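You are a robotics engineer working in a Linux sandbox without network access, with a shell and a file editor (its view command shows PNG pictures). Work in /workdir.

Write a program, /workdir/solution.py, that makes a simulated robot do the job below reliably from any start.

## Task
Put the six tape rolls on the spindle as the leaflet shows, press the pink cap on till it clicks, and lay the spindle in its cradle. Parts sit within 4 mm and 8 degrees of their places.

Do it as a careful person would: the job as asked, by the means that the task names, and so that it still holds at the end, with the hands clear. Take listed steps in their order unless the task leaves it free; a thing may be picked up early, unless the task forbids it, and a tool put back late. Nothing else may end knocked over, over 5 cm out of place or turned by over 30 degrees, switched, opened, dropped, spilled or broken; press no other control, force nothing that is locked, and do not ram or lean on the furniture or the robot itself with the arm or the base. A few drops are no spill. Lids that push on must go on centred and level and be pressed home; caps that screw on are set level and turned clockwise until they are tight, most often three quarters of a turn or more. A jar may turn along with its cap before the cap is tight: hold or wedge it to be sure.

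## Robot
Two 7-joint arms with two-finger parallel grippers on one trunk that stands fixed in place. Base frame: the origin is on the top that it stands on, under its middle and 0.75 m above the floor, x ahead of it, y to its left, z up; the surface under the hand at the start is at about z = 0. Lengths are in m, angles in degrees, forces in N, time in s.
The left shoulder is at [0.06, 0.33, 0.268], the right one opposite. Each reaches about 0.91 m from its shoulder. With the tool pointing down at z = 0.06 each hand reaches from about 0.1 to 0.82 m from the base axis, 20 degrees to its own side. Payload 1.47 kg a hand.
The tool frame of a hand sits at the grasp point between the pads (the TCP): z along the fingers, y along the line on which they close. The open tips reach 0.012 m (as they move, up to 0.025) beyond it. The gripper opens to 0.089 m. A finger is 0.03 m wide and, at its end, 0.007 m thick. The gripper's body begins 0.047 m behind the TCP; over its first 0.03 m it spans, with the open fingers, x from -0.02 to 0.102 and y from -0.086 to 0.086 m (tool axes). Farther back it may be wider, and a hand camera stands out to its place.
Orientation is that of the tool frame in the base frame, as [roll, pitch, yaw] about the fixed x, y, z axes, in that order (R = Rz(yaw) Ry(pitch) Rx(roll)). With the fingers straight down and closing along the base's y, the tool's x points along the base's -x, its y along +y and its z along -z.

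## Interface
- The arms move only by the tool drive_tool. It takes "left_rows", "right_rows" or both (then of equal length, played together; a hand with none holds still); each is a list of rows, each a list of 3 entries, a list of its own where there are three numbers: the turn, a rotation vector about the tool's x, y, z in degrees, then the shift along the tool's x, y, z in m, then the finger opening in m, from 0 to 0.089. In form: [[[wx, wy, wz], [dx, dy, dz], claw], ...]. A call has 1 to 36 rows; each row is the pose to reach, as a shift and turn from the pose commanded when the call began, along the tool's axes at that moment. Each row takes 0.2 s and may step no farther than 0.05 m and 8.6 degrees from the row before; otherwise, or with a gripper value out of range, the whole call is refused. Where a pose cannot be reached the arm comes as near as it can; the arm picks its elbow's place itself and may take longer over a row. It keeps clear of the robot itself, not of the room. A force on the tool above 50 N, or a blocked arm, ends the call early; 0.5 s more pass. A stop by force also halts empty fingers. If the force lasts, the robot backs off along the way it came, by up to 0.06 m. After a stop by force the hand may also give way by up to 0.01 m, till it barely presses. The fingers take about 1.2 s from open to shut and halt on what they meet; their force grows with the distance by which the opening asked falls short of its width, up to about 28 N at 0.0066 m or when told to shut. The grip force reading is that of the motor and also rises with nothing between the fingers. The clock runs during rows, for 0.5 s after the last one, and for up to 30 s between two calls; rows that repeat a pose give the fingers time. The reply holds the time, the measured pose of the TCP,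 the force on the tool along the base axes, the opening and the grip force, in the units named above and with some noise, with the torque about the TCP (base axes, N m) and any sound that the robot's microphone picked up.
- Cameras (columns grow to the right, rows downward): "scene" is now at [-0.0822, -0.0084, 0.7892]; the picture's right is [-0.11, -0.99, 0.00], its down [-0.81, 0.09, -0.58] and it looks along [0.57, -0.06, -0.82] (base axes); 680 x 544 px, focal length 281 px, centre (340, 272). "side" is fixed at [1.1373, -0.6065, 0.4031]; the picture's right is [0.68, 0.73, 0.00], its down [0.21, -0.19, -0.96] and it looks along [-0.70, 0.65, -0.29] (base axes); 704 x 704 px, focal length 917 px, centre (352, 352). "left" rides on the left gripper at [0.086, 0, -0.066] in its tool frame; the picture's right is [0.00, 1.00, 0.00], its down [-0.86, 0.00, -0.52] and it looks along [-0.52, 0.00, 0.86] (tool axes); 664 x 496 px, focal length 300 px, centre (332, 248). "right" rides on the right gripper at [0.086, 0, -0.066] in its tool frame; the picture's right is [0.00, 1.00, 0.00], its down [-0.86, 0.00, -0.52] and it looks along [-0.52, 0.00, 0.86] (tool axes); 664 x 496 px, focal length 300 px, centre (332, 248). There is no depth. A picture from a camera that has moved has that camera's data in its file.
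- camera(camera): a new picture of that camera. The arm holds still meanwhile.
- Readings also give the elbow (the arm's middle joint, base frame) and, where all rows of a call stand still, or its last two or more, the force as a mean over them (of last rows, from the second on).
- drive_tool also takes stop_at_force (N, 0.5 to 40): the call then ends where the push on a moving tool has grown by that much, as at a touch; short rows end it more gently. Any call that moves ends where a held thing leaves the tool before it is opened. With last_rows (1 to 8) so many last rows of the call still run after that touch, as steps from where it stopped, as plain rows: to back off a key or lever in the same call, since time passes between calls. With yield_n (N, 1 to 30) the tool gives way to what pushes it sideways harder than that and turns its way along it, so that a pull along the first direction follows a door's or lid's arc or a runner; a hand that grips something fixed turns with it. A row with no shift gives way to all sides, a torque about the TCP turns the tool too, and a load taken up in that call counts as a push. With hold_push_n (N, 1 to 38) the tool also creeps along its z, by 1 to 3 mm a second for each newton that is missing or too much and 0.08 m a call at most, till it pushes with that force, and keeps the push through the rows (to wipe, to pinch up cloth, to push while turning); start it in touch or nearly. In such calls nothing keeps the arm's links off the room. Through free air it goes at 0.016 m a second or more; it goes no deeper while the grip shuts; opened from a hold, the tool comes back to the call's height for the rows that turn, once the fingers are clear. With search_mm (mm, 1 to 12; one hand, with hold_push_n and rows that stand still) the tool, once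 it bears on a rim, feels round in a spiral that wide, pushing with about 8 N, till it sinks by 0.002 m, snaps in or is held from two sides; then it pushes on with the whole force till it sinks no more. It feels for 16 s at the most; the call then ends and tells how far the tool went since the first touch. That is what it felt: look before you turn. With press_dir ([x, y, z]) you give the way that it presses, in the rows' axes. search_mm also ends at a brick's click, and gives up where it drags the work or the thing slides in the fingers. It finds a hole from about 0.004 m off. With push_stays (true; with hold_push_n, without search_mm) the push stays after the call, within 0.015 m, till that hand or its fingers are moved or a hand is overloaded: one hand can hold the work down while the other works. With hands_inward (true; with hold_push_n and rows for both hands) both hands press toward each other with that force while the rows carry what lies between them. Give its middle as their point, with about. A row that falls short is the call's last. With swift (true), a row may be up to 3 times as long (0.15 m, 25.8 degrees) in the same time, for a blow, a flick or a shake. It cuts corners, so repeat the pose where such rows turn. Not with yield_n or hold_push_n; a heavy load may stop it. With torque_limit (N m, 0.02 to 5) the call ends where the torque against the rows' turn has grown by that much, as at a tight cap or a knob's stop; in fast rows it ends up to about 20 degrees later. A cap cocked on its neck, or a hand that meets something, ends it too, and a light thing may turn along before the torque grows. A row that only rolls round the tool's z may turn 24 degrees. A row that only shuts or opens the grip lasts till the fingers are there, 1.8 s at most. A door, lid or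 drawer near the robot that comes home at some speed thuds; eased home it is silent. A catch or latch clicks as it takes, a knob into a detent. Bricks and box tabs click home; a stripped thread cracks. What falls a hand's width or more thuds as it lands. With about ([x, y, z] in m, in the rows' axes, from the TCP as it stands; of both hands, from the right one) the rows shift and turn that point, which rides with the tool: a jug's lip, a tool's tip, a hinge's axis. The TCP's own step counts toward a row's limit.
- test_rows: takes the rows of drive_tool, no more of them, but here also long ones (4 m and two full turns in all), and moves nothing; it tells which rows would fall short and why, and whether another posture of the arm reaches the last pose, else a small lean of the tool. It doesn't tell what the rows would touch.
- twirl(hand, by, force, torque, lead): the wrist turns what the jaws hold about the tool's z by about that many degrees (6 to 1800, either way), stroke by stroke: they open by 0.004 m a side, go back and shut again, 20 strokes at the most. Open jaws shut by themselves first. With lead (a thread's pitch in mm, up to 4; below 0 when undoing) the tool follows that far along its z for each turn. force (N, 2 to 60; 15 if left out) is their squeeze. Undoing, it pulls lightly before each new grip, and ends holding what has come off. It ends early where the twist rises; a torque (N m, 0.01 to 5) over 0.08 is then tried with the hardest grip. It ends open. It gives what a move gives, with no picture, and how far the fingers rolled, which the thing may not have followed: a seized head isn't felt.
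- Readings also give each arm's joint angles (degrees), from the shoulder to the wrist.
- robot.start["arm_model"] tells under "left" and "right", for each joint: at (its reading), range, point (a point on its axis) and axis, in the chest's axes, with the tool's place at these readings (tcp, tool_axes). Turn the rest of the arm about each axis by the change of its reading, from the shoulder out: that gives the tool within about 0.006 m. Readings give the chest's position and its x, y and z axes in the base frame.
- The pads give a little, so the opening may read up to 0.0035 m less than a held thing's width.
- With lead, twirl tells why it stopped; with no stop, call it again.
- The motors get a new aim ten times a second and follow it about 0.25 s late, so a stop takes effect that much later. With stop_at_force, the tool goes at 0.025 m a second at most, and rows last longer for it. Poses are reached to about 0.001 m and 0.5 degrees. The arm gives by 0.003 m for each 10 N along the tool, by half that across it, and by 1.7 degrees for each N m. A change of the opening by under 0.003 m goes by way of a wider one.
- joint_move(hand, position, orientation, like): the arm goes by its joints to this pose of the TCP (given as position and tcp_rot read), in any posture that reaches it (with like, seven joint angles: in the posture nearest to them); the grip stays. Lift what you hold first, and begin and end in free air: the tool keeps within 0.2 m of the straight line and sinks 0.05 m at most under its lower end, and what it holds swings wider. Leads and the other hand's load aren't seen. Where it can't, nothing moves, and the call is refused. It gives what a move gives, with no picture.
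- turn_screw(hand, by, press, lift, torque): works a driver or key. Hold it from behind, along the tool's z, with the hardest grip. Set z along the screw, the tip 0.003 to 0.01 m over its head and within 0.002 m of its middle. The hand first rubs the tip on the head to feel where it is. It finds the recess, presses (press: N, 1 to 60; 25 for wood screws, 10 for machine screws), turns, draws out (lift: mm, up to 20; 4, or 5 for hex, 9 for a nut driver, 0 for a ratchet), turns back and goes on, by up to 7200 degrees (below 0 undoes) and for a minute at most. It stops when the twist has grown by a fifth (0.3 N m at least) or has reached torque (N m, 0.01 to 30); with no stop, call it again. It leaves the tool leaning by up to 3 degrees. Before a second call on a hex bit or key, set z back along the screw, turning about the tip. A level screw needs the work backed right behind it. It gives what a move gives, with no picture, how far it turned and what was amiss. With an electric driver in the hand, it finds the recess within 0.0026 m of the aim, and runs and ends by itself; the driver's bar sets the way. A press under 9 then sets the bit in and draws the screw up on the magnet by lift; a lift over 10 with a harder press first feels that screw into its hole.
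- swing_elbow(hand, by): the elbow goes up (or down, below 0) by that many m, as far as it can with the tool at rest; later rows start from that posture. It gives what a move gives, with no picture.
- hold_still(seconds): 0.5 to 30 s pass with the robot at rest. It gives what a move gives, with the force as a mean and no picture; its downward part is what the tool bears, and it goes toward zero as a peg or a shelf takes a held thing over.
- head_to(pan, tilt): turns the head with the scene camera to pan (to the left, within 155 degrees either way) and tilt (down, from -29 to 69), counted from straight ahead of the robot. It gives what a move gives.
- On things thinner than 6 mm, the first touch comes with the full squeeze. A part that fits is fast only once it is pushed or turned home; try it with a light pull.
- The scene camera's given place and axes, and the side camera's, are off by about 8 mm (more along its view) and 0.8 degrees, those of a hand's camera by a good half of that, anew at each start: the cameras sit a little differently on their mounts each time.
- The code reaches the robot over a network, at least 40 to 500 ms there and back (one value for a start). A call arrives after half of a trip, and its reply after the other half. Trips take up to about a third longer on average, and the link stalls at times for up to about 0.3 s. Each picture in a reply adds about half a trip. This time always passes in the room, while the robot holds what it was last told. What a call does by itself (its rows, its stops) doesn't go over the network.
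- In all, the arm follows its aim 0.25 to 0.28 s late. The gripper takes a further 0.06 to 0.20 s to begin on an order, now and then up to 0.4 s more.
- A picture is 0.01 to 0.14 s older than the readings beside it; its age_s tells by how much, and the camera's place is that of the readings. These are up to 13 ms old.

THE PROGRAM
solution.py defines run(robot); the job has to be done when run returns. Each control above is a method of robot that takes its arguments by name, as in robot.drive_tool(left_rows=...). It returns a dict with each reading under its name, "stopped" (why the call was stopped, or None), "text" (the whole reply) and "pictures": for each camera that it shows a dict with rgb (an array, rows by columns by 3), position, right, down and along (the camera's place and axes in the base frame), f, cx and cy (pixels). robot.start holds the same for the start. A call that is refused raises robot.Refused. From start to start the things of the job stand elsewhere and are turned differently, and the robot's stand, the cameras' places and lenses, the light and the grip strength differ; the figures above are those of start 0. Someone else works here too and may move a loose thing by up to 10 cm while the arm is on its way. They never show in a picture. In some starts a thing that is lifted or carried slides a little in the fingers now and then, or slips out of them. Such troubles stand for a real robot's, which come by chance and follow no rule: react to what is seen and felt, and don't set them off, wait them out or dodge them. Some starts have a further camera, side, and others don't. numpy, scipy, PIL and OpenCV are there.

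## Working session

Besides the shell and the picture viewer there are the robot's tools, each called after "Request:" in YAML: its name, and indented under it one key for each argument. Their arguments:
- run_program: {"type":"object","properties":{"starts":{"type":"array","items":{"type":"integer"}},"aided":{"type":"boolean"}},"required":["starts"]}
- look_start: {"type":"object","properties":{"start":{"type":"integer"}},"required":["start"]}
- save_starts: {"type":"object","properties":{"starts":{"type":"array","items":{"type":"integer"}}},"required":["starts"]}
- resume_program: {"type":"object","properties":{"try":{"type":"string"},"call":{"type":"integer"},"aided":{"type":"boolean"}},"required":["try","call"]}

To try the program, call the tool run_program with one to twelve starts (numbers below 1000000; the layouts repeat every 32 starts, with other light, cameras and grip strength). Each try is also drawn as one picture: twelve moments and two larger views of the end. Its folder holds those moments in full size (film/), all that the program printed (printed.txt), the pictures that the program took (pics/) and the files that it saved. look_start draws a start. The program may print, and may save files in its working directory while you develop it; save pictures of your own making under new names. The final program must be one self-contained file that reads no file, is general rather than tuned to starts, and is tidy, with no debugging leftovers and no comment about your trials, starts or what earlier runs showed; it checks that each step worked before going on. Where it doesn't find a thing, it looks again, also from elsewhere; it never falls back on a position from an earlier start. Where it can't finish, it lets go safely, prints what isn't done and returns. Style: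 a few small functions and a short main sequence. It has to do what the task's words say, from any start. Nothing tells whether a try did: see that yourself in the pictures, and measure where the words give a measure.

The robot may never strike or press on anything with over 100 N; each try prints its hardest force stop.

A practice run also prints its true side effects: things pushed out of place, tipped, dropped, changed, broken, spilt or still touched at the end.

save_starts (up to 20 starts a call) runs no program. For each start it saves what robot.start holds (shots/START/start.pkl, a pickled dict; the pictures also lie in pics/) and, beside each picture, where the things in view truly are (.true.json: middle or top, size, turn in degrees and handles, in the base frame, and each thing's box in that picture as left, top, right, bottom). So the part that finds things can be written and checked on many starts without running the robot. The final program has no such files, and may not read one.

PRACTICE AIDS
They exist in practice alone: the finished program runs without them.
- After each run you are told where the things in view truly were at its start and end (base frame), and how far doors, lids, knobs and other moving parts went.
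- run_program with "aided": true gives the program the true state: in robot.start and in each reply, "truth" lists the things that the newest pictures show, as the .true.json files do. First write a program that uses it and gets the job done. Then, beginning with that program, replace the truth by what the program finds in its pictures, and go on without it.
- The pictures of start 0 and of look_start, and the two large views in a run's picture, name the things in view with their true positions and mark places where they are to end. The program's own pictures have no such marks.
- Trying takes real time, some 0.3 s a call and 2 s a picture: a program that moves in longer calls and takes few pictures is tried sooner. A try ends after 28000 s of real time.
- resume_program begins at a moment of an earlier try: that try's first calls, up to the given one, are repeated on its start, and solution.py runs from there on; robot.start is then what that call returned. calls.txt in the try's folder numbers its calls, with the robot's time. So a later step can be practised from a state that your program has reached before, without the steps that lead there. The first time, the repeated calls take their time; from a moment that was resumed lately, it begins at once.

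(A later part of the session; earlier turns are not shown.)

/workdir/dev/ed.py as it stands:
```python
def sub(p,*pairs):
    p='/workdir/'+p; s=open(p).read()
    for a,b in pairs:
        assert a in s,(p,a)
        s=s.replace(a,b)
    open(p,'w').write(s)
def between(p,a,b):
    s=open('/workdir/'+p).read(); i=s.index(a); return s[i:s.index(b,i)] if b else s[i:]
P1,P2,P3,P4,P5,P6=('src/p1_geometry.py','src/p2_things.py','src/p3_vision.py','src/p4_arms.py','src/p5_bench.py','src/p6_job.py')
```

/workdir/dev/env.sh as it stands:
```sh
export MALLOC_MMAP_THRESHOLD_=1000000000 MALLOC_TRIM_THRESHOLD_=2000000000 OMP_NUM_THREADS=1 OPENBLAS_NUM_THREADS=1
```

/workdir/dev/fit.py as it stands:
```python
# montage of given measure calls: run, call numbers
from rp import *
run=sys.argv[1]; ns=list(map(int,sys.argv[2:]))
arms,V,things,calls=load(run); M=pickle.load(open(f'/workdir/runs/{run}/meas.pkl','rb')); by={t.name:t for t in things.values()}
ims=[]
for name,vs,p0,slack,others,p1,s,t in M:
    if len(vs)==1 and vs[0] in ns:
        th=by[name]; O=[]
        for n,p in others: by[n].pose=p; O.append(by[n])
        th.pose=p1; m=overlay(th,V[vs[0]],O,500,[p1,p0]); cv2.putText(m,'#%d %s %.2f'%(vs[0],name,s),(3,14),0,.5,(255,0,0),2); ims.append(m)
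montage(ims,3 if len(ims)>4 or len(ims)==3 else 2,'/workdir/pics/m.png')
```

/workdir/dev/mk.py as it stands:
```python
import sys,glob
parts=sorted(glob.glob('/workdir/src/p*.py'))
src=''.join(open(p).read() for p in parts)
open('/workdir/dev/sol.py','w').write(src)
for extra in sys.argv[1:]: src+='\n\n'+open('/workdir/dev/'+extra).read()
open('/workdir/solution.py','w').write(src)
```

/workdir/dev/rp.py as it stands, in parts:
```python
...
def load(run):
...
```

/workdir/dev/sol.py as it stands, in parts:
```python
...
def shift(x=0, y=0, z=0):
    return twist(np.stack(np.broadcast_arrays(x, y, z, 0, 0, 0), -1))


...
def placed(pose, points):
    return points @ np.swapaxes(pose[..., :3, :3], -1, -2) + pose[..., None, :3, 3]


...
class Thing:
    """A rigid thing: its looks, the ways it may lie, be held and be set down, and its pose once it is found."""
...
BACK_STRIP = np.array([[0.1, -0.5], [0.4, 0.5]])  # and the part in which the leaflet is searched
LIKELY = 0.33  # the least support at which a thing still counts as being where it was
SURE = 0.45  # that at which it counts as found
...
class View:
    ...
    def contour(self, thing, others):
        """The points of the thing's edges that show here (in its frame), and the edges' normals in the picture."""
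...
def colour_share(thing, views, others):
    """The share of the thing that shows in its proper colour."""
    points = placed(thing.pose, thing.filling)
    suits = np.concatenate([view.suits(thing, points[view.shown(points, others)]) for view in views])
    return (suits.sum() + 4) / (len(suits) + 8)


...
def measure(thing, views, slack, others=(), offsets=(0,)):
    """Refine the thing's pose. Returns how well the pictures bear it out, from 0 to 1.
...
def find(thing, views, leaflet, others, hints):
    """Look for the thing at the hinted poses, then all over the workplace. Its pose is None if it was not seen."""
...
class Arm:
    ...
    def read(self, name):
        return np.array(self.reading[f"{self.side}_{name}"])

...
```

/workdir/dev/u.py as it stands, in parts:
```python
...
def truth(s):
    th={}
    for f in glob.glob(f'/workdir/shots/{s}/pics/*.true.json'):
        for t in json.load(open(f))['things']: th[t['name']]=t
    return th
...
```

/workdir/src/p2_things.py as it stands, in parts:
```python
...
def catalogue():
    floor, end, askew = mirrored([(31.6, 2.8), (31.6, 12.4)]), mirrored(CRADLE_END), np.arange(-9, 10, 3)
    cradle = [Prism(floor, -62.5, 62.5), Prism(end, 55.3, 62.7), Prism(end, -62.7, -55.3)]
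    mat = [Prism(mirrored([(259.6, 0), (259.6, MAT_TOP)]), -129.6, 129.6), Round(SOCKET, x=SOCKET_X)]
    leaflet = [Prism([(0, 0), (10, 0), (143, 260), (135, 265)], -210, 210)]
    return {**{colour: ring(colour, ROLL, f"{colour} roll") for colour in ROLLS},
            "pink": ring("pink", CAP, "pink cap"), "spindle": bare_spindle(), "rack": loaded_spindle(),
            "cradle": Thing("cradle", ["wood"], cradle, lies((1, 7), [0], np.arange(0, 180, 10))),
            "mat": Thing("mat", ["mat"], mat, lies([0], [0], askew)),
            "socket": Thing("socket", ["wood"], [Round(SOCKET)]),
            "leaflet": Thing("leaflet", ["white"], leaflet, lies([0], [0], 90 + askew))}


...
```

Request:
run_program:
  starts: [35,52,53,64,65,66,67,68,69,70,71,72]
  aided: true

```text
start 35: the program ran to its end; ended at 703 s after 315 calls; force stops 0; side effects: none; picture: runs/020_start35/film.png
truly, at the start (base frame, m): wooden cradle middle [0.397, 0.331, 0.033], turned 114.0 degrees; tape spindle middle [0.537, 0.051, 0.075], turned -177.0 degrees; red tape roll middle [0.616, 0.007, 0.008], turned 164.0 degrees; orange tape roll middle [0.349, -0.141, 0.016], turned 151.0 degrees; yellow tape roll middle [0.358, 0.158, 0.016], turned -128.0 degrees; green tape roll middle [0.59, -0.12, 0.013], turned 19.0 degrees; blue tape roll middle [0.569, 0.173, 0.016], turned 47.0 degrees; purple tape roll middle [0.579, 0.31, 0.014], turned -164.0 degrees; end cap middle [0.367, -0.063, 0.012], turned -105.0 degrees; rack leaflet middle [0.196, -0.065, 0.133], turned 92.0 degrees; tape board middle [0.45, 0.06, 0.012], turned 90.0 degrees
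truly, at the end (base frame, m): wooden cradle middle [0.397, 0.331, 0.033], turned 114.0 degrees; tape spindle middle [0.397, 0.333, 0.049], turned -155.0 degrees; red tape roll middle [0.381, 0.368, 0.045], turned -151.0 degrees; orange tape roll middle [0.388, 0.352, 0.046], turned -157.0 degrees; yellow tape roll middle [0.394, 0.338, 0.048], turned -152.0 degrees; green tape roll middle [0.4, 0.325, 0.049], turned 37.0 degrees; blue tape roll middle [0.406, 0.311, 0.05], turned 37.0 degrees; purple tape roll middle [0.412, 0.297, 0.051], turned -150.0 degrees; end cap middle [0.417, 0.287, 0.053], turned 11.0 degrees; tape board middle [0.45, 0.06, 0.012], turned 90.0 degrees; rack leaflet middle [0.196, -0.065, 0.133], turned 92.0 degrees

start 52: the program ran to its end; ended at 664 s after 318 calls; force stops 0; side effects: none; picture: runs/020_start52/film.png
truly, at the start (base frame, m): wooden cradle middle [0.516, -0.04, 0.036], turned 90.0 degrees; tape spindle middle [0.468, -0.18, 0.075], turned 17.0 degrees; red tape roll middle [0.353, 0.091, 0.016], turned -164.0 degrees; orange tape roll middle [0.342, -0.118, 0.016], turned 122.0 degrees; yellow tape roll middle [0.595, 0.047, 0.012], turned -90.0 degrees; green tape roll middle [0.611, -0.248, 0.008], turned -2.0 degrees; blue tape roll middle [0.611, -0.09, 0.008], turned -35.0 degrees; purple tape roll middle [0.448, 0.198, 0.016], turned 30.0 degrees; end cap middle [0.582, 0.176, 0.012], turned -66.0 degrees; tape board middle [0.45, -0.04, 0.012], turned 90.0 degrees; rack leaflet middle [0.186, -0.035, 0.133], turned 92.0 degrees
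truly, at the end (base frame, m): wooden cradle middle [0.516, -0.04, 0.036], turned 90.0 degrees; tape spindle middle [0.517, -0.04, 0.052], turned 0.0 degrees; red tape roll middle [0.517, -0.002, 0.051], turned 180.0 degrees; orange tape roll middle [0.517, -0.018, 0.051], turned 179.0 degrees; yellow tape roll middle [0.517, -0.034, 0.051], turned 0.0 degrees; green tape roll middle [0.517, -0.049, 0.051], turned 0.0 degrees; blue tape roll middle [0.516, -0.064, 0.051], turned 0.0 degrees; purple tape roll middle [0.517, -0.079, 0.051], turned 0.0 degrees; end cap middle [0.517, -0.09, 0.052], turned 0.0 degrees; tape board middle [0.45, -0.04, 0.012], turned 90.0 degrees

start 53: the program ran to its end; ended at 662 s after 316 calls; force stops 0; side effects: none; picture: runs/020_start53/film.png
truly, at the start (base frame, m): wooden cradle middle [0.598, -0.198, 0.033], turned 101.0 degrees; tape spindle middle [0.453, -0.19, 0.075], turned -22.0 degrees; red tape roll middle [0.59, 0.193, 0.013], turned -152.0 degrees; orange tape roll middle [0.321, -0.137, 0.016], turned -74.0 degrees; yellow tape roll middle [0.585, 0.098, 0.014], turned -9.0 degrees; green tape roll middle [0.609, 0.004, 0.008], turned -17.0 degrees; blue tape roll middle [0.494, -0.314, 0.012], turned 107.0 degrees; purple tape roll middle [0.424, 0.058, 0.016], turned 34.0 degrees; end cap middle [0.335, 0.168, 0.012], turned -41.0 degrees; rack leaflet middle [0.173, -0.039, 0.133], turned 92.0 degrees; tape board middle [0.45, -0.04, 0.012], turned 90.0 degrees
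truly, at the end (base frame, m): wooden cradle middle [0.598, -0.198, 0.033], turned 101.0 degrees; tape spindle middle [0.601, -0.198, 0.048], turned 11.0 degrees; red tape roll middle [0.608, -0.236, 0.047], turned -169.0 degrees; orange tape roll middle [0.605, -0.219, 0.047], turned -168.0 degrees; yellow tape roll middle [0.602, -0.204, 0.047], turned 9.0 degrees; green tape roll middle [0.599, -0.19, 0.047], turned 10.0 degrees; blue tape roll middle [0.596, -0.175, 0.048], turned -169.0 degrees; purple tape roll middle [0.593, -0.16, 0.048], turned 12.0 degrees; end cap middle [0.591, -0.149, 0.049], turned -166.0 degrees; tape board middle [0.45, -0.04, 0.012], turned 90.0 degrees

start 64: the program ran to its end; ended at 652 s after 322 calls; force stops 0; side effects: none; picture: runs/020_start64/film.png
truly, at the start (base frame, m): wooden cradle middle [0.54, -0.013, 0.036], turned 59.0 degrees; tape spindle middle [0.442, -0.145, 0.025], turned -159.0 degrees; red tape roll middle [0.356, 0.174, 0.016], turned -28.0 degrees; orange tape roll middle [0.333, -0.219, 0.016], turned 116.0 degrees; yellow tape roll middle [0.618, -0.139, 0.008], turned -96.0 degrees; green tape roll middle [0.495, -0.311, 0.013], turned -26.0 degrees; blue tape roll middle [0.435, 0.052, 0.016], turned -7.0 degrees; purple tape roll middle [0.549, 0.13, 0.016], turned -133.0 degrees; end cap middle [0.459, 0.229, 0.01], turned -120.0 degrees; rack leaflet middle [0.18, -0.045, 0.133], turned 92.0 degrees; tape board middle [0.45, -0.04, 0.012], turned 90.0 degrees
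truly, at the end (base frame, m): wooden cradle middle [0.54, -0.013, 0.036], turned 59.0 degrees; tape spindle middle [0.54, -0.014, 0.052], turned -31.0 degrees; red tape roll middle [0.56, 0.019, 0.051], turned -31.0 degrees; orange tape roll middle [0.551, 0.006, 0.051], turned 149.0 degrees; yellow tape roll middle [0.544, -0.008, 0.051], turned -31.0 degrees; green tape roll middle [0.536, -0.021, 0.051], turned -30.0 degrees; blue tape roll middle [0.528, -0.034, 0.051], turned -30.0 degrees; purple tape roll middle [0.52, -0.047, 0.051], turned 149.0 degrees; end cap middle [0.515, -0.057, 0.052], turned 149.0 degrees; tape board middle [0.45, -0.04, 0.012], turned 90.0 degrees

start 65: the program ran to its end; ended at 769 s after 355 calls; force stops 0; side effects: none; picture: runs/020_start65/film.png
truly, at the start (base frame, m): wooden cradle middle [0.556, -0.018, 0.036], turned -142.0 degrees; tape spindle middle [0.27, -0.174, 0.054], turned -65.0 degrees; red tape roll middle [0.415, 0.283, 0.013], turned -146.0 degrees; orange tape roll middle [0.369, -0.07, 0.016], turned 100.0 degrees; yellow tape roll middle [0.403, 0.115, 0.016], turned 151.0 degrees; green tape roll middle [0.524, -0.236, 0.016], turned 15.0 degrees; blue tape roll middle [0.492, -0.168, 0.016], turned -14.0 degrees; purple tape roll middle [0.492, 0.24, 0.016], turned -40.0 degrees; end cap middle [0.587, 0.138, 0.01], turned 179.0 degrees; tape board middle [0.45, 0.01, 0.012], turned 90.0 degrees; rack leaflet middle [0.173, 0.031, 0.133], turned 91.0 degrees
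truly, at the end (base frame, m): wooden cradle middle [0.556, -0.018, 0.036], turned -142.0 degrees; tape spindle middle [0.556, -0.018, 0.052], turned 128.0 degrees; red tape roll middle [0.587, 0.005, 0.051], turned -52.0 degrees; orange tape roll middle [0.575, -0.004, 0.051], turned 128.0 degrees; yellow tape roll middle [0.562, -0.014, 0.051], turned -52.0 degrees; green tape roll middle [0.55, -0.023, 0.051], turned 128.0 degrees; blue tape roll middle [0.538, -0.033, 0.051], turned 128.0 degrees; purple tape roll middle [0.525, -0.042, 0.051], turned -52.0 degrees; end cap middle [0.516, -0.049, 0.052], turned -52.0 degrees
Setback: the cradle is not where it should be.

start 66: the program ran to its end; ended at 598 s after 324 calls; force stops 0; side effects: none; picture: runs/020_start66/film.png
truly, at the start (base frame, m): wooden cradle middle [0.544, -0.057, 0.036], turned -77.0 degrees; tape spindle middle [0.586, -0.285, 0.067], turned 133.0 degrees; red tape roll middle [0.324, 0.012, 0.016], turned 36.0 degrees; orange tape roll middle [0.456, -0.033, 0.016], turned -18.0 degrees; yellow tape roll middle [0.565, 0.251, 0.008], turned 3.0 degrees; green tape roll middle [0.413, -0.134, 0.016], turned -120.0 degrees; blue tape roll middle [0.401, 0.116, 0.016], turned 49.0 degrees; purple tape roll middle [0.37, 0.246, 0.008], turned 88.0 degrees; end cap middle [0.519, 0.083, 0.012], turned 146.0 degrees; rack leaflet middle [0.175, -0.04, 0.133], turned 90.0 degrees; tape board middle [0.45, -0.04, 0.012], turned 90.0 degrees
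truly, at the end (base frame, m): wooden cradle middle [0.544, -0.057, 0.036], turned -77.0 degrees; tape spindle middle [0.543, -0.056, 0.052], turned 13.0 degrees; red tape roll middle [0.552, -0.094, 0.051], turned -167.0 degrees; orange tape roll middle [0.549, -0.079, 0.051], turned -167.0 degrees; yellow tape roll middle [0.545, -0.063, 0.051], turned -167.0 degrees; green tape roll middle [0.542, -0.048, 0.051], turned 13.0 degrees; blue tape roll middle [0.538, -0.033, 0.051], turned -167.0 degrees; purple tape roll middle [0.535, -0.018, 0.051], turned -167.0 degrees; end cap middle [0.532, -0.007, 0.052], turned 13.0 degrees; tape board middle [0.45, -0.04, 0.012], turned 90.0 degrees

start 67: the program ran to its end; ended at 601 s after 318 calls; force stops 0; side effects: none; picture: runs/020_start67/film.png
truly, at the start (base frame, m): wooden cradle middle [0.397, 0.331, 0.033], turned 114.0 degrees; tape spindle middle [0.537, 0.051, 0.075], turned -177.0 degrees; red tape roll middle [0.616, 0.007, 0.008], turned 164.0 degrees; orange tape roll middle [0.349, -0.141, 0.016], turned 151.0 degrees; yellow tape roll middle [0.358, 0.158, 0.016], turned -128.0 degrees; green tape roll middle [0.59, -0.12, 0.013], turned 19.0 degrees; blue tape roll middle [0.569, 0.173, 0.016], turned 47.0 degrees; purple tape roll middle [0.579, 0.31, 0.014], turned -164.0 degrees; end cap middle [0.367, -0.063, 0.012], turned -105.0 degrees; tape board middle [0.45, 0.06, 0.012], turned 90.0 degrees; rack leaflet middle [0.196, -0.065, 0.133], turned 92.0 degrees
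truly, at the end (base frame, m): wooden cradle middle [0.397, 0.332, 0.033], turned 114.0 degrees; tape spindle middle [0.397, 0.333, 0.049], turned -150.0 degrees; red tape roll middle [0.381, 0.368, 0.045], turned -161.0 degrees; orange tape roll middle [0.388, 0.354, 0.046], turned -156.0 degrees; yellow tape roll middle [0.394, 0.339, 0.047], turned -17.0 degrees; green tape roll middle [0.4, 0.326, 0.049], turned 128.0 degrees; blue tape roll middle [0.407, 0.312, 0.05], turned 26.0 degrees; purple tape roll middle [0.413, 0.298, 0.051], turned -150.0 degrees; end cap middle [0.417, 0.288, 0.053], turned 17.0 degrees; tape board middle [0.45, 0.06, 0.012], turned 90.0 degrees; rack leaflet middle [0.196, -0.065, 0.133], turned 92.0 degrees

start 68: the program ran to its end; ended at 612 s after 320 calls; force stops 0; side effects: none; picture: runs/020_start68/film.png
truly, at the start (base frame, m): wooden cradle middle [0.468, -0.036, 0.036], turned 69.0 degrees; tape spindle middle [0.43, -0.316, 0.067], turned -24.0 degrees; red tape roll middle [0.602, 0.03, 0.012], turned 13.0 degrees; orange tape roll middle [0.389, 0.097, 0.016], turned -128.0 degrees; yellow tape roll middle [0.345, 0.171, 0.016], turned 20.0 degrees; green tape roll middle [0.571, -0.26, 0.016], turned 19.0 degrees; blue tape roll middle [0.463, -0.24, 0.016], turned -22.0 degrees; purple tape roll middle [0.584, -0.096, 0.015], turned 40.0 degrees; end cap middle [0.309, -0.099, 0.009], turned 83.0 degrees; tape board middle [0.45, -0.04, 0.012], turned 90.0 degrees; rack leaflet middle [0.175, -0.04, 0.133], turned 90.0 degrees
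truly, at the end (base frame, m): wooden cradle middle [0.468, -0.036, 0.036], turned 69.0 degrees; tape spindle middle [0.468, -0.035, 0.052], turned 159.0 degrees; red tape roll middle [0.455, -0.071, 0.051], turned 159.0 degrees; orange tape roll middle [0.46, -0.057, 0.051], turned -21.0 degrees; yellow tape roll middle [0.466, -0.042, 0.051], turned 159.0 degrees; green tape roll middle [0.471, -0.027, 0.051], turned 159.0 degrees; blue tape roll middle [0.477, -0.013, 0.051], turned 159.0 degrees; purple tape roll middle [0.482, 0.001, 0.051], turned 159.0 degrees; end cap middle [0.486, 0.012, 0.052], turned 159.0 degrees; tape board middle [0.45, -0.04, 0.012], turned 90.0 degrees

start 69: the program ran to its end; ended at 614 s after 318 calls; force stops 0; side effects: none; picture: runs/020_start69/film.png
truly, at the start (base frame, m): wooden cradle middle [0.588, 0.042, 0.034], turned 108.0 degrees; tape spindle middle [0.34, 0.025, 0.075], turned -115.0 degrees; red tape roll middle [0.57, 0.2, 0.016], turned 127.0 degrees; orange tape roll middle [0.438, -0.007, 0.016], turned 17.0 degrees; yellow tape roll middle [0.458, 0.302, 0.016], turned 143.0 degrees; green tape roll middle [0.536, -0.195, 0.016], turned 158.0 degrees; blue tape roll middle [0.366, -0.172, 0.016], turned 147.0 degrees; purple tape roll middle [0.591, 0.298, 0.013], turned 101.0 degrees; end cap middle [0.356, 0.122, 0.012], turned 27.0 degrees; rack leaflet middle [0.182, 0.037, 0.133], turned 94.0 degrees; tape board middle [0.45, 0.06, 0.012], turned 90.0 degrees
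truly, at the end (base frame, m): wooden cradle middle [0.588, 0.042, 0.034], turned 108.0 degrees; tape spindle middle [0.591, 0.043, 0.05], turned 18.0 degrees; red tape roll middle [0.579, 0.079, 0.05], turned -162.0 degrees; orange tape roll middle [0.584, 0.065, 0.05], turned -162.0 degrees; yellow tape roll middle [0.589, 0.05, 0.049], turned -166.0 degrees; green tape roll middle [0.594, 0.036, 0.049], turned 22.0 degrees; blue tape roll middle [0.598, 0.021, 0.048], turned 22.0 degrees; purple tape roll middle [0.603, 0.006, 0.047], turned -163.0 degrees; end cap middle [0.607, -0.005, 0.048], turned -157.0 degrees; tape board middle [0.45, 0.06, 0.012], turned 90.0 degrees

start 70: the program ran to its end; ended at 671 s after 335 calls; force stops 0; side effects: none; picture: runs/020_start70/film.png
truly, at the start (base frame, m): wooden cradle middle [0.391, -0.197, 0.036], turned -152.0 degrees; tape spindle middle [0.35, 0.268, 0.075], turned 4.0 degrees; red tape roll middle [0.526, 0.189, 0.016], turned -47.0 degrees; orange tape roll middle [0.317, 0.184, 0.015], turned 145.0 degrees; yellow tape roll middle [0.577, 0.281, 0.016], turned 64.0 degrees; green tape roll middle [0.557, -0.291, 0.008], turned 178.0 degrees; blue tape roll middle [0.492, -0.053, 0.016], turned 0.0 degrees; purple tape roll middle [0.352, 0.091, 0.016], turned 48.0 degrees; end cap middle [0.472, 0.044, 0.012], turned 1.0 degrees; rack leaflet middle [0.175, 0.06, 0.133], turned 90.0 degrees; tape board middle [0.45, 0.06, 0.012], turned 90.0 degrees
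truly, at the end (base frame, m): wooden cradle middle [0.392, -0.197, 0.036], turned -151.0 degrees; tape spindle middle [0.392, -0.197, 0.052], turned 119.0 degrees; red tape roll middle [0.358, -0.216, 0.051], turned 119.0 degrees; orange tape roll middle [0.372, -0.208, 0.051], turned 118.0 degrees; yellow tape roll middle [0.386, -0.201, 0.051], turned -61.0 degrees; green tape roll middle [0.399, -0.194, 0.051], turned 119.0 degrees; blue tape roll middle [0.412, -0.186, 0.051], turned -61.0 degrees; purple tape roll middle [0.426, -0.179, 0.051], turned -61.0 degrees; end cap middle [0.436, -0.173, 0.052], turned -61.0 degrees; tape board middle [0.45, 0.06, 0.012], turned 90.0 degrees

start 71: the program ran to its end; ended at 569 s after 314 calls; force stops 0; side effects: none; picture: runs/020_start71/film.png
truly, at the start (base frame, m): wooden cradle middle [0.459, 0.079, 0.036], turned 178.0 degrees; tape spindle middle [0.591, -0.02, 0.067], turned -13.0 degrees; red tape roll middle [0.427, 0.255, 0.008], turned 92.0 degrees; orange tape roll middle [0.613, -0.137, 0.008], turned 155.0 degrees; yellow tape roll middle [0.412, -0.123, 0.016], turned 131.0 degrees; green tape roll middle [0.417, -0.271, 0.016], turned -51.0 degrees; blue tape roll middle [0.501, -0.169, 0.016], turned 42.0 degrees; purple tape roll middle [0.349, 0.177, 0.016], turned -155.0 degrees; end cap middle [0.448, 0.166, 0.012], turned -72.0 degrees; tape board middle [0.45, -0.04, 0.012], turned 90.0 degrees; rack leaflet middle [0.186, -0.039, 0.133], turned 92.0 degrees
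truly, at the end (base frame, m): wooden cradle middle [0.459, 0.079, 0.036], turned 178.0 degrees; tape spindle middle [0.46, 0.079, 0.052], turned -93.0 degrees; red tape roll middle [0.498, 0.077, 0.051], turned 87.0 degrees; orange tape roll middle [0.482, 0.077, 0.051], turned 87.0 degrees; yellow tape roll middle [0.467, 0.078, 0.051], turned 87.0 degrees; green tape roll middle [0.452, 0.079, 0.051], turned -93.0 degrees; blue tape roll middle [0.437, 0.08, 0.051], turned 88.0 degrees; purple tape roll middle [0.421, 0.08, 0.051], turned 87.0 degrees; end cap middle [0.41, 0.081, 0.052], turned -93.0 degrees; tape board middle [0.45, -0.04, 0.012], turned 90.0 degrees

start 72: the program ran to its end; ended at 731 s after 337 calls; force stops 0; side effects: none; picture: runs/020_start72/film.png
truly, at the start (base frame, m): wooden cradle middle [0.548, 0.122, 0.036], turned -82.0 degrees; tape spindle middle [0.562, 0.329, 0.067], turned -108.0 degrees; red tape roll middle [0.447, 0.325, 0.014], turned -100.0 degrees; orange tape roll middle [0.397, -0.168, 0.016], turned -136.0 degrees; yellow tape roll middle [0.431, 0.054, 0.016], turned 148.0 degrees; green tape roll middle [0.602, -0.244, 0.008], turned -145.0 degrees; blue tape roll middle [0.558, -0.074, 0.016], turned 159.0 degrees; purple tape roll middle [0.424, 0.163, 0.016], turned -97.0 degrees; end cap middle [0.581, -0.003, 0.012], turned -94.0 degrees; tape board middle [0.45, 0.06, 0.012], turned 90.0 degrees; rack leaflet middle [0.176, -0.019, 0.133], turned 92.0 degrees
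truly, at the end (base frame, m): wooden cradle middle [0.548, 0.122, 0.036], turned -82.0 degrees; tape spindle middle [0.547, 0.122, 0.052], turned 8.0 degrees; red tape roll middle [0.542, 0.16, 0.051], turned 8.0 degrees; orange tape roll middle [0.544, 0.144, 0.051], turned 8.0 degrees; yellow tape roll middle [0.547, 0.129, 0.051], turned 8.0 degrees; green tape roll middle [0.549, 0.114, 0.051], turned 8.0 degrees; blue tape roll middle [0.551, 0.098, 0.051], turned 8.0 degrees; purple tape roll middle [0.553, 0.084, 0.051], turned 8.0 degrees; end cap middle [0.554, 0.072, 0.052], turned -172.0 degrees; tape board middle [0.45, 0.06, 0.012], turned 90.0 degrees
```

```bash
cd /workdir/dev && . ./env.sh && python3 st.py 020; grep -B4 -A3 TROUBLE ../runs/020_start65/dev.log | cut -c1-170; grep -hE 'M1 (spindle|cradle|loaded spindle) sup 0\.[0-4]' ../runs/020_*/dev.log ../runs/019_*/dev.log | cut -c1-150 | head -40
```

```text
020_start35 END cpu 164 leaflet 57 y 609 
020_start52 END cpu 158 leaflet 39 y 562 
020_start53 END cpu 173 leaflet 30 y 559 
020_start64 END cpu 160 leaflet 37 y 551 {'stand_spindle': 2}
020_start65 END cpu 206 leaflet 25 y 577 {'lay_down': 2}
      [lay_down] TROUBLE the cradle is not where it should be
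020_start66 END cpu 170 leaflet 29 y 542 {'lay_down': 2}
020_start67 END cpu 163 leaflet 49 y 508 
020_start68 END cpu 162 leaflet 28 y 595 
020_start69 END cpu 162 leaflet 26 y 621 
020_start70 END cpu 176 leaflet 29 y 545 
020_start71 END cpu 153 leaflet 42 y 543 
020_start72 END cpu 167 leaflet 29 y 609 
cradle1 38 median 0.64 lowest [0.26, 0.5, 0.51, 0.52, 0.53, 0.54, 0.54, 0.56]
cradleN 13 median 0.77 lowest [0.7, 0.71, 0.72, 0.76, 0.76, 0.76, 0.77, 0.77]
leafletN 13 median 0.5 lowest [0.47, 0.47, 0.47, 0.48, 0.48, 0.49, 0.5, 0.5]
loaded spindle1 100 median 0.68 lowest [0.5, 0.5, 0.51, 0.53, 0.54, 0.57, 0.57, 0.58]
pink cap1 72 median 0.83 lowest [0.67, 0.67, 0.68, 0.72, 0.72, 0.72, 0.72, 0.72]
pink capN 12 median 0.91 lowest [0.86, 0.87, 0.89, 0.9, 0.9, 0.9, 0.91, 0.91]
roll1 510 median 0.82 lowest [0.61, 0.63, 0.64, 0.64, 0.65, 0.66, 0.66, 0.66]
rollN 73 median 0.86 lowest [0.55, 0.64, 0.71, 0.72, 0.74, 0.75, 0.75, 0.77]
socket1 14 median 0.77 lowest [0.68, 0.71, 0.73, 0.74, 0.75, 0.76, 0.77, 0.77]
spindle1 331 median 0.71 lowest [0.35, 0.36, 0.43, 0.49, 0.5, 0.5, 0.5, 0.5]
spindleN 12 median 0.72 lowest [0.65, 0.68, 0.7, 0.7, 0.71, 0.71, 0.72, 0.72]
  #309 658.2 r drive {'stop_at_force': 6} [561.8 -13.4  87.9] w45.8 F [ 0.4 -0.5 -1.3] q [33 52  0 61 -2 88 -5]  y318 L39  
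  #310 661.8 r drive {'stop_at_force': 5} [562.4 -13.7  62.6] w45.8 F [-0.5 -0.2 -0.2] q [33 54  0 62 -2 85 -5]  y318 L37  
    M1 loaded spindle sup 0.60 col 0.81 moved [-0.9  0.2  0.2] [-0.  -0.5  0. ] err [ 0.8 -1.  -0.5] tilt 89.4/90
    M1 cradle sup 0.26 col 0.24 moved [-0.   0.2 -0. ] [ 0.1 -0.  -0. ] err [ 1.4 -0.9 -0.4] tilt 0.2/0
TROUBLE the cradle is not where it should be
  #313 674.5 l drive  [440.5 369.7 300.1] w74.1 F [-0.4 -0.9  0.2] q [ 13 -20 -16 124  -6  75  -1]  y491 L26  
  #314 676.9 r drive  [562.6 -14.1 128.1] w45.8 F [ 0.7  0.5 -1. ] q [32 50  1 57 -2 93 -5]  y318 L41  
  #315 679.6 r joint  [ 440.  -370.2  299.9] w45.8 F [-0.4  0.  -1.2] q [ 32 -23 -32 124 -12  76   5] dq2 y524 L79  
    M1 spindle sup 0.36 col 0.25 moved [-0.1 -0.1  0. ] [-0.1 -0.1 -0. ] err [ 0.7  0.6 -0.1] tilt 0.4/0
    M1 spindle sup 0.43 col 0.23 moved [ 0.3 -0.1  0. ] [0.  0.1 0. ] err [ 0.2  0.8 -0.3] tilt 0.0/0
    M1 spindle sup 0.49 col 0.87 moved [-0.3  0.2 -0.1] [-0.1 -0.3 -0. ] err [-0.2  1.1 -0.6] tilt 0.1/0
    M1 spindle sup 0.35 col 0.26 moved [-0.3 -0.3  0. ] [ 0.2 -0.1 -0. ] err [ 1.7 -0.6 -0.3] tilt 0.2/0
    M1 cradle sup 0.26 col 0.24 moved [-0.   0.2 -0. ] [ 0.1 -0.  -0. ] err [ 1.4 -0.9 -0.4] tilt 0.2/0
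    M1 spindle sup 0.45 col 0.26 moved [ 0.1  0.4 -0.1] [ 0.1 -0.3  0. ] err [-0.1  0.4 -0.9] tilt 0.2/0
    M1 spindle sup 0.38 col 0.22 moved [ 0.4  0.1 -0. ] [-0.1 -0.2 -0. ] err [ 0.1  0.2 -1. ] tilt 0.2/0
    M1 spindle sup 0.47 col 0.32 moved [-0.2 -0.7  0.1] [ 0.8 -0.1  0. ] err [ 0.1 -1.3 -0.8] tilt 0.5/0
    M1 cradle sup 0.05 col 0.11 moved [ 0.5 -0.5  0. ] [ 0.   0.1 -0.2] err [-0.5  1.4 -0.2] tilt 5.4/5
    M1 cradle sup 0.05 col 0.14 moved [ 0.2 -0.7  0. ] [ 0.1  0.  -0.4] err [-0.3  1.   0.1] tilt 5.5/5
    M1 cradle sup 0.06 col 0.15 moved [-0.  -0.2  0. ] [ 0.   0.  -0.1] err [-0.6  0.7  0.7] tilt 5.5/5
    M1 spindle sup 0.49 col 0.50 moved [-0.1  0.2  0. ] [ 0.1  0.2 -0. ] err [ 0.1  0.7 -0.2] tilt 0.3/0
    M1 cradle sup 0.48 col 0.86 moved [-0.4 -0.   0.1] [-0.  -0.  -0.1] err [ 0.3 -0.9 -1.1] tilt 0.3/0
    M1 cradle sup 0.46 col 0.94 moved [0.5 0.1 0. ] [-0.1  0.   0.3] err [ 0.1 -0.4 -1. ] tilt 0.4/0
    M1 spindle sup 0.41 col 0.28 moved [-0.1  0.2  0. ] [-0.2  0.1 -0. ] err [-0.5  0.1 -0.8] tilt 0.2/0
    M1 cradle sup 0.49 col 0.78 moved [ 0.1 -0.1 -0. ] [ 0.  -0.  -0.1] err [-0.3  0.8 -0.2] tilt 0.0/0
    M1 loaded spindle sup 0.49 col 0.91 moved [ 0.9 -0.  -0.1] [-0.  -0.6  0. ] err [ 0.4 -0.6 -1.1] tilt 89.2/90
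    M1 spindle sup 0.44 col 0.25 moved [ 0.1 -0.   0. ] [0.1 0.1 0. ] err [1.  0.2 0.6] tilt 0.6/1
    M1 spindle sup 0.45 col 0.26 moved [0.1 0.1 0. ] [0.2 0.1 0. ] err [ 0.1  1.1 -1. ] tilt 0.1/0
```

```bash
cd /workdir/dev && . ./env.sh && python3 fit.py 020_start65 305 312; awk '/== lay_down/{f=1} f' ../runs/020_start66/dev.log | grep -vE 'joint|drive  ' | cut -c1-170 | tail -22
```

```text
    M1 loaded spindle sup 0.77 col 0.90 moved [ 0.1  0.4 -0.4] [-0.2  0.1 -0. ] err [ 0.2  2.  -0. ] tilt 0.4/0
  #293 534.6 l drive {'stop_at_force': 5} [408.2  -3.6  91.3] w60.9 F [ 0.9 -0.4  0.6] q [  30   31  -13  120   76   83 -151]  y376 L69  
    M1 loaded spindle sup 0.72 col 0.88 moved [ 0.3  0.1 -0.4] [-0.  -0.1 -0. ] err [ 0.4  2.2 -0.4] tilt 0.4/0
  #296 538.9 l drive {'stop_at_force': 5} [394.8 -28.   80.8] w60.9 F [-0.3  0.4  0.2] q [  31   32  -11  121   79   80 -152]  y365 L69  
  #298 542.5 l drive {'stop_at_force': 15} [394.4 -29.  100.5] w45.1 F [ 0.1  0.  -1.2] q [  32   28  -11  122   78   80 -150]  y371 L73  
    M1 loaded spindle sup 0.61 col 0.89 moved [ 2.  -1.2 -1.5] [0.1 0.1 0. ] err [0.8 0.2 0.5] tilt 90.2/90
    M1 cradle sup 0.69 col 0.69 moved [0.1 0.  0.1] [ 0.1 -0.1 -0.2] err [ 0.2  0.3 -0.4] tilt 0.3/0
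  #305 559.3 l drive {'stop_at_force': 6} [542.2 -50.7 104.7] w45.1 F [ 0.  -0.3 -1.6] q [ 33  27   3 107  23  33 120]  y350 L76  
    M1 loaded spindle sup 0.60 col 0.89 moved [ 0.1 -0.  -0. ] [-0.1  0.   0. ] err [0.5 0.3 1.1] tilt 90.2/90
    M1 cradle sup 0.76 col 0.89 moved [ 0.2 -0.3  0.2] [-0.2 -0.3  0.2] err [ 0.4  0.4 -0.2] tilt 0.4/0
  #308 566.5 l drive {'stop_at_force': 6} [541.2 -50.8  99.6] w45.1 F [-0.2  0.2 -1.3] q [ 33  28   3 107  22  32 121]  y348 L76  
  #309 569.1 l drive {'stop_at_force': 6} [542.7 -51.2  93.6] w45.1 F [-0.7 -1.5  0. ] q [ 34  28   2 107  22  32 121]  y345 L76 stopped in row 10 (left hand): touch 
  #310 570.5 l drive {'stop_at_force': 6} [541.8 -50.2 104.8] w45.1 F [ 0.6  0.3 -0.8] q [ 33  27   2 107  22  33 121]  y350 L77  
    M1 loaded spindle sup 0.61 col 0.89 moved [-0.  -0.1  0.9] [ 0.2 -0.3  0. ] err [ 0.7 -0.2  1. ] tilt 89.4/90
    M1 cradle sup 0.75 col 0.92 moved [0.  0.  0.1] [-0.1 -0.  -0.1] err [ 0.3  0.4 -0.1] tilt 0.4/0
  #313 574.4 l drive {'stop_at_force': 6} [541.8 -51.1  99.6] w45.1 F [-0.3 -0.7 -0.6] q [ 33  28   3 107  23  32 120]  y349 L76  
  #314 577.0 l drive {'stop_at_force': 6} [541.9 -52.5  88.5] w45.1 F [ 0.8  0.  -2.2] q [ 33  29   3 107  24  31 120]  y346 L74  
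  #315 580.4 l drive {'stop_at_force': 5} [541.7 -50.3  64.8] w45.1 F [ 0.   0.3 -0.1] q [ 32  31   4 108  25  28 118]  y342 L71  
    M1 loaded spindle sup 0.59 col 0.90 moved [-0.1 -0.1 -0.9] [ 0.  -0.7  0. ] err [ 0.8 -0.1  0.1] tilt 89.1/90
    M1 cradle sup 0.62 col 0.92 moved [ 0.1 -0.2  0. ] [-0.2 -0.1  0. ] err [ 0.5  0.4 -0.1] tilt 0.5/0
    M1 loaded spindle sup 0.63 col 0.88 moved [0.3 0.4 0.5] [-0.1 -0.5  0. ] err [ 0.9 -0.3 -0.4] tilt 89.1/90
END cpu 170
```

View /workdir/pics/m.png

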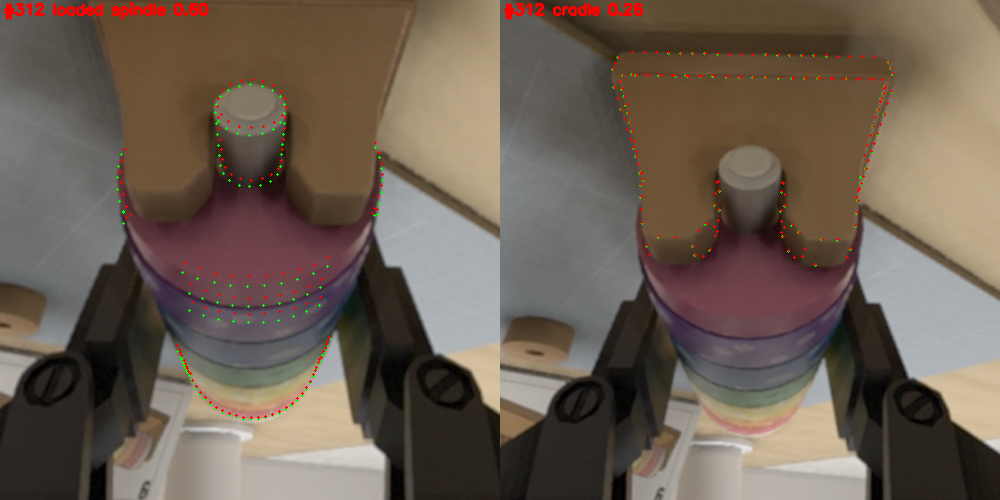

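```bash
cd /workdir/dev && . ./env.sh && cat > bs.py <<'E'
from rp import *
g=np.random.default_rng(0)
for run in sys.argv[1:]:
    arms,V,things,calls=load(run); M=pickle.load(open(f'/workdir/runs/{run}/meas.pkl','rb')); by={t.name:t for t in things.values()}
    for name,vs,p0,slack,others,p1,s,t in M:
        if len(vs)==1 and (name=='cradle' or name=='spindle' and slack[2]<.0004 and g.uniform()<.15):
            th=by[name]; O=[]
            for n,p in others: by[n].pose=p; O.append(by[n])
            for _ in range(3):
                a,r=g.uniform(0,6.3),g.uniform(.015,.1); th.pose=shift(r*np.cos(a),r*np.sin(a))@p1
                if len(V[vs[0]].contour(th,O)[0])>50: print(name,'%.2f'%measure(th,[V[vs[0]]],slack,O,(0,0,0)),'%.0f'%(r*1e3),flush=True)
E
(python3 bs.py 020_start65 020_start66 020_start52 020_start53 020_start64 > b1.txt & python3 bs.py 020_start68 020_start69 020_start70 020_start71 020_start72 > b2.txt; wait); for k in cradle spindle; do echo $k $(cat b1.txt b2.txt | grep -c $k) $(cat b1.txt b2.txt | grep $k | sort -k2 -r | head -20 | awk '{printf "%s@%s ",$2,$3}'); done
```

```text
cradle 96 0.67@19 0.60@29 0.54@40 0.52@16 0.48@44 0.48@22 0.48@21 0.46@26 0.44@53 0.38@53 0.34@58 0.30@23 0.28@23 0.27@65 0.27@23 0.26@85 0.25@38 0.23@32 0.22@94 0.22@27
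spindle 92 0.64@16 0.62@20 0.58@21 0.47@15 0.40@22 0.35@18 0.35@15 0.33@51 0.32@31 0.30@78 0.30@38 0.30@16 0.29@21 0.26@96 0.26@52 0.25@65 0.22@18 0.21@98 0.20@87 0.19@98
```

```bash
cd /workdir/dev && . ./env.sh && python3 - <<'E'
from ed import *
sub(P2,('Thing("cradle", ["wood"], cradle,','Thing("cradle", ["wood", "orange"], cradle,'))
sub(P3,('LIKELY = 0.33 ','LIKELY = 0.3 '))
E
python3 mk.py hooks.py; cat > cf.py <<'E'
from rp import *
for run in sys.argv[1:]:
    arms,V,things,calls=load(run); M=pickle.load(open(f'/workdir/runs/{run}/meas.pkl','rb')); by={t.name:t for t in things.values()}
    th=things['cradle']; out=[]; first=True
    for name,vs,p0,slack,others,p1,s,t in M:
        if name=='leaflet': things['leaflet'].pose=p1; allv=vs
        if name!='cradle': continue
        O=[]
        for n,p in others: by[n].pose=p; O.append(by[n])
        if len(vs)==1: th.pose=p1; out.append('%.2f'%colour_share(th,[V[vs[0]]],O))
        elif first:
            first=False; find(th,[V[n] for n in allv],things['leaflet'],O,[]); tr=[V[n].truth['wooden cradle'] for n in allv if 'wooden cradle' in V[n].truth][-1]
            out.append(str((placed(th.pose,np.array([[0,0,.028]]))[0]-tr['centre'])*1e3))
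    print(run,*out,flush=True)
E
(python3 cf.py 020_start65 020_start66 020_start52 020_start53 020_start64 019_start42 019_start43 019_start48 & python3 cf.py 020_start68 020_start69 020_start70 020_start71 020_start72 020_start35 019_start46 019_start51; wait)
```

```text
020_start65 [ 1.1 -1.3 -0.6] 0.86 0.85 0.94 0.85 0.92 0.94
020_start68 [ 0.6  0.  -0.4] 0.96 0.89 0.95
020_start66 [ 0.2  0.3 -0.5] 0.69 0.92 0.92 0.92
020_start69 [-0.8 -0.4 -0.7] 0.84 0.93 0.94
020_start52 [ 0.7  0.4 -0.8] 0.85 0.90 0.93
020_start70 [ 0.9 -0.2 -0.7] 0.87 0.89 0.94
020_start53 [-0.9  0.2 -1. ] 0.97 0.83 0.95
020_start71 [ 0.6 -0.6 -0.4] 0.97 0.83 0.95
020_start64 [-0.4  1.  -0.5] 0.87 0.90 0.93
020_start72 [-0.4 -0.8 -1.2] 0.88 0.94 0.93
019_start42 [-0.  -0.3 -0.9] 0.92 0.85 0.95
020_start35 [-0.7  0.6 -0.4] 0.89 0.84 0.95
019_start43 [ 1.2 -0.1 -1.2] 0.48
019_start46 [ 0.1 -0.1 -0.1] 0.89 0.86 0.95
019_start48 [-0.8  0.7 -1.4] 0.86 0.91 0.93
019_start51 [ 0.1 -0.9 -0.9] 0.89 0.89 0.92
```

```bash
cd /workdir/dev && python3 mk.py && cd .. && cmp solution.py dev/sol.py && wc -l solution.py && md5sum solution.py && grep -nE 'truth|open\(|pickle|_S\[|print\(' solution.py; awk 'length>120' solution.py | wc -l; python3 -c "import ast;ast.parse(open('solution.py').read());print('ok')"; cp solution.py dev/final_v1.py
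```

```text
1062 solution.py
56d7bd2575a59a89300047e53f8a57ca  solution.py
1055:            print(f"Setback: {trouble}.")
1059:        print(f"Not done: the spindle is not in its cradle. Not fitted: {', '.join(missing) or 'nothing'}.")
0
ok
```

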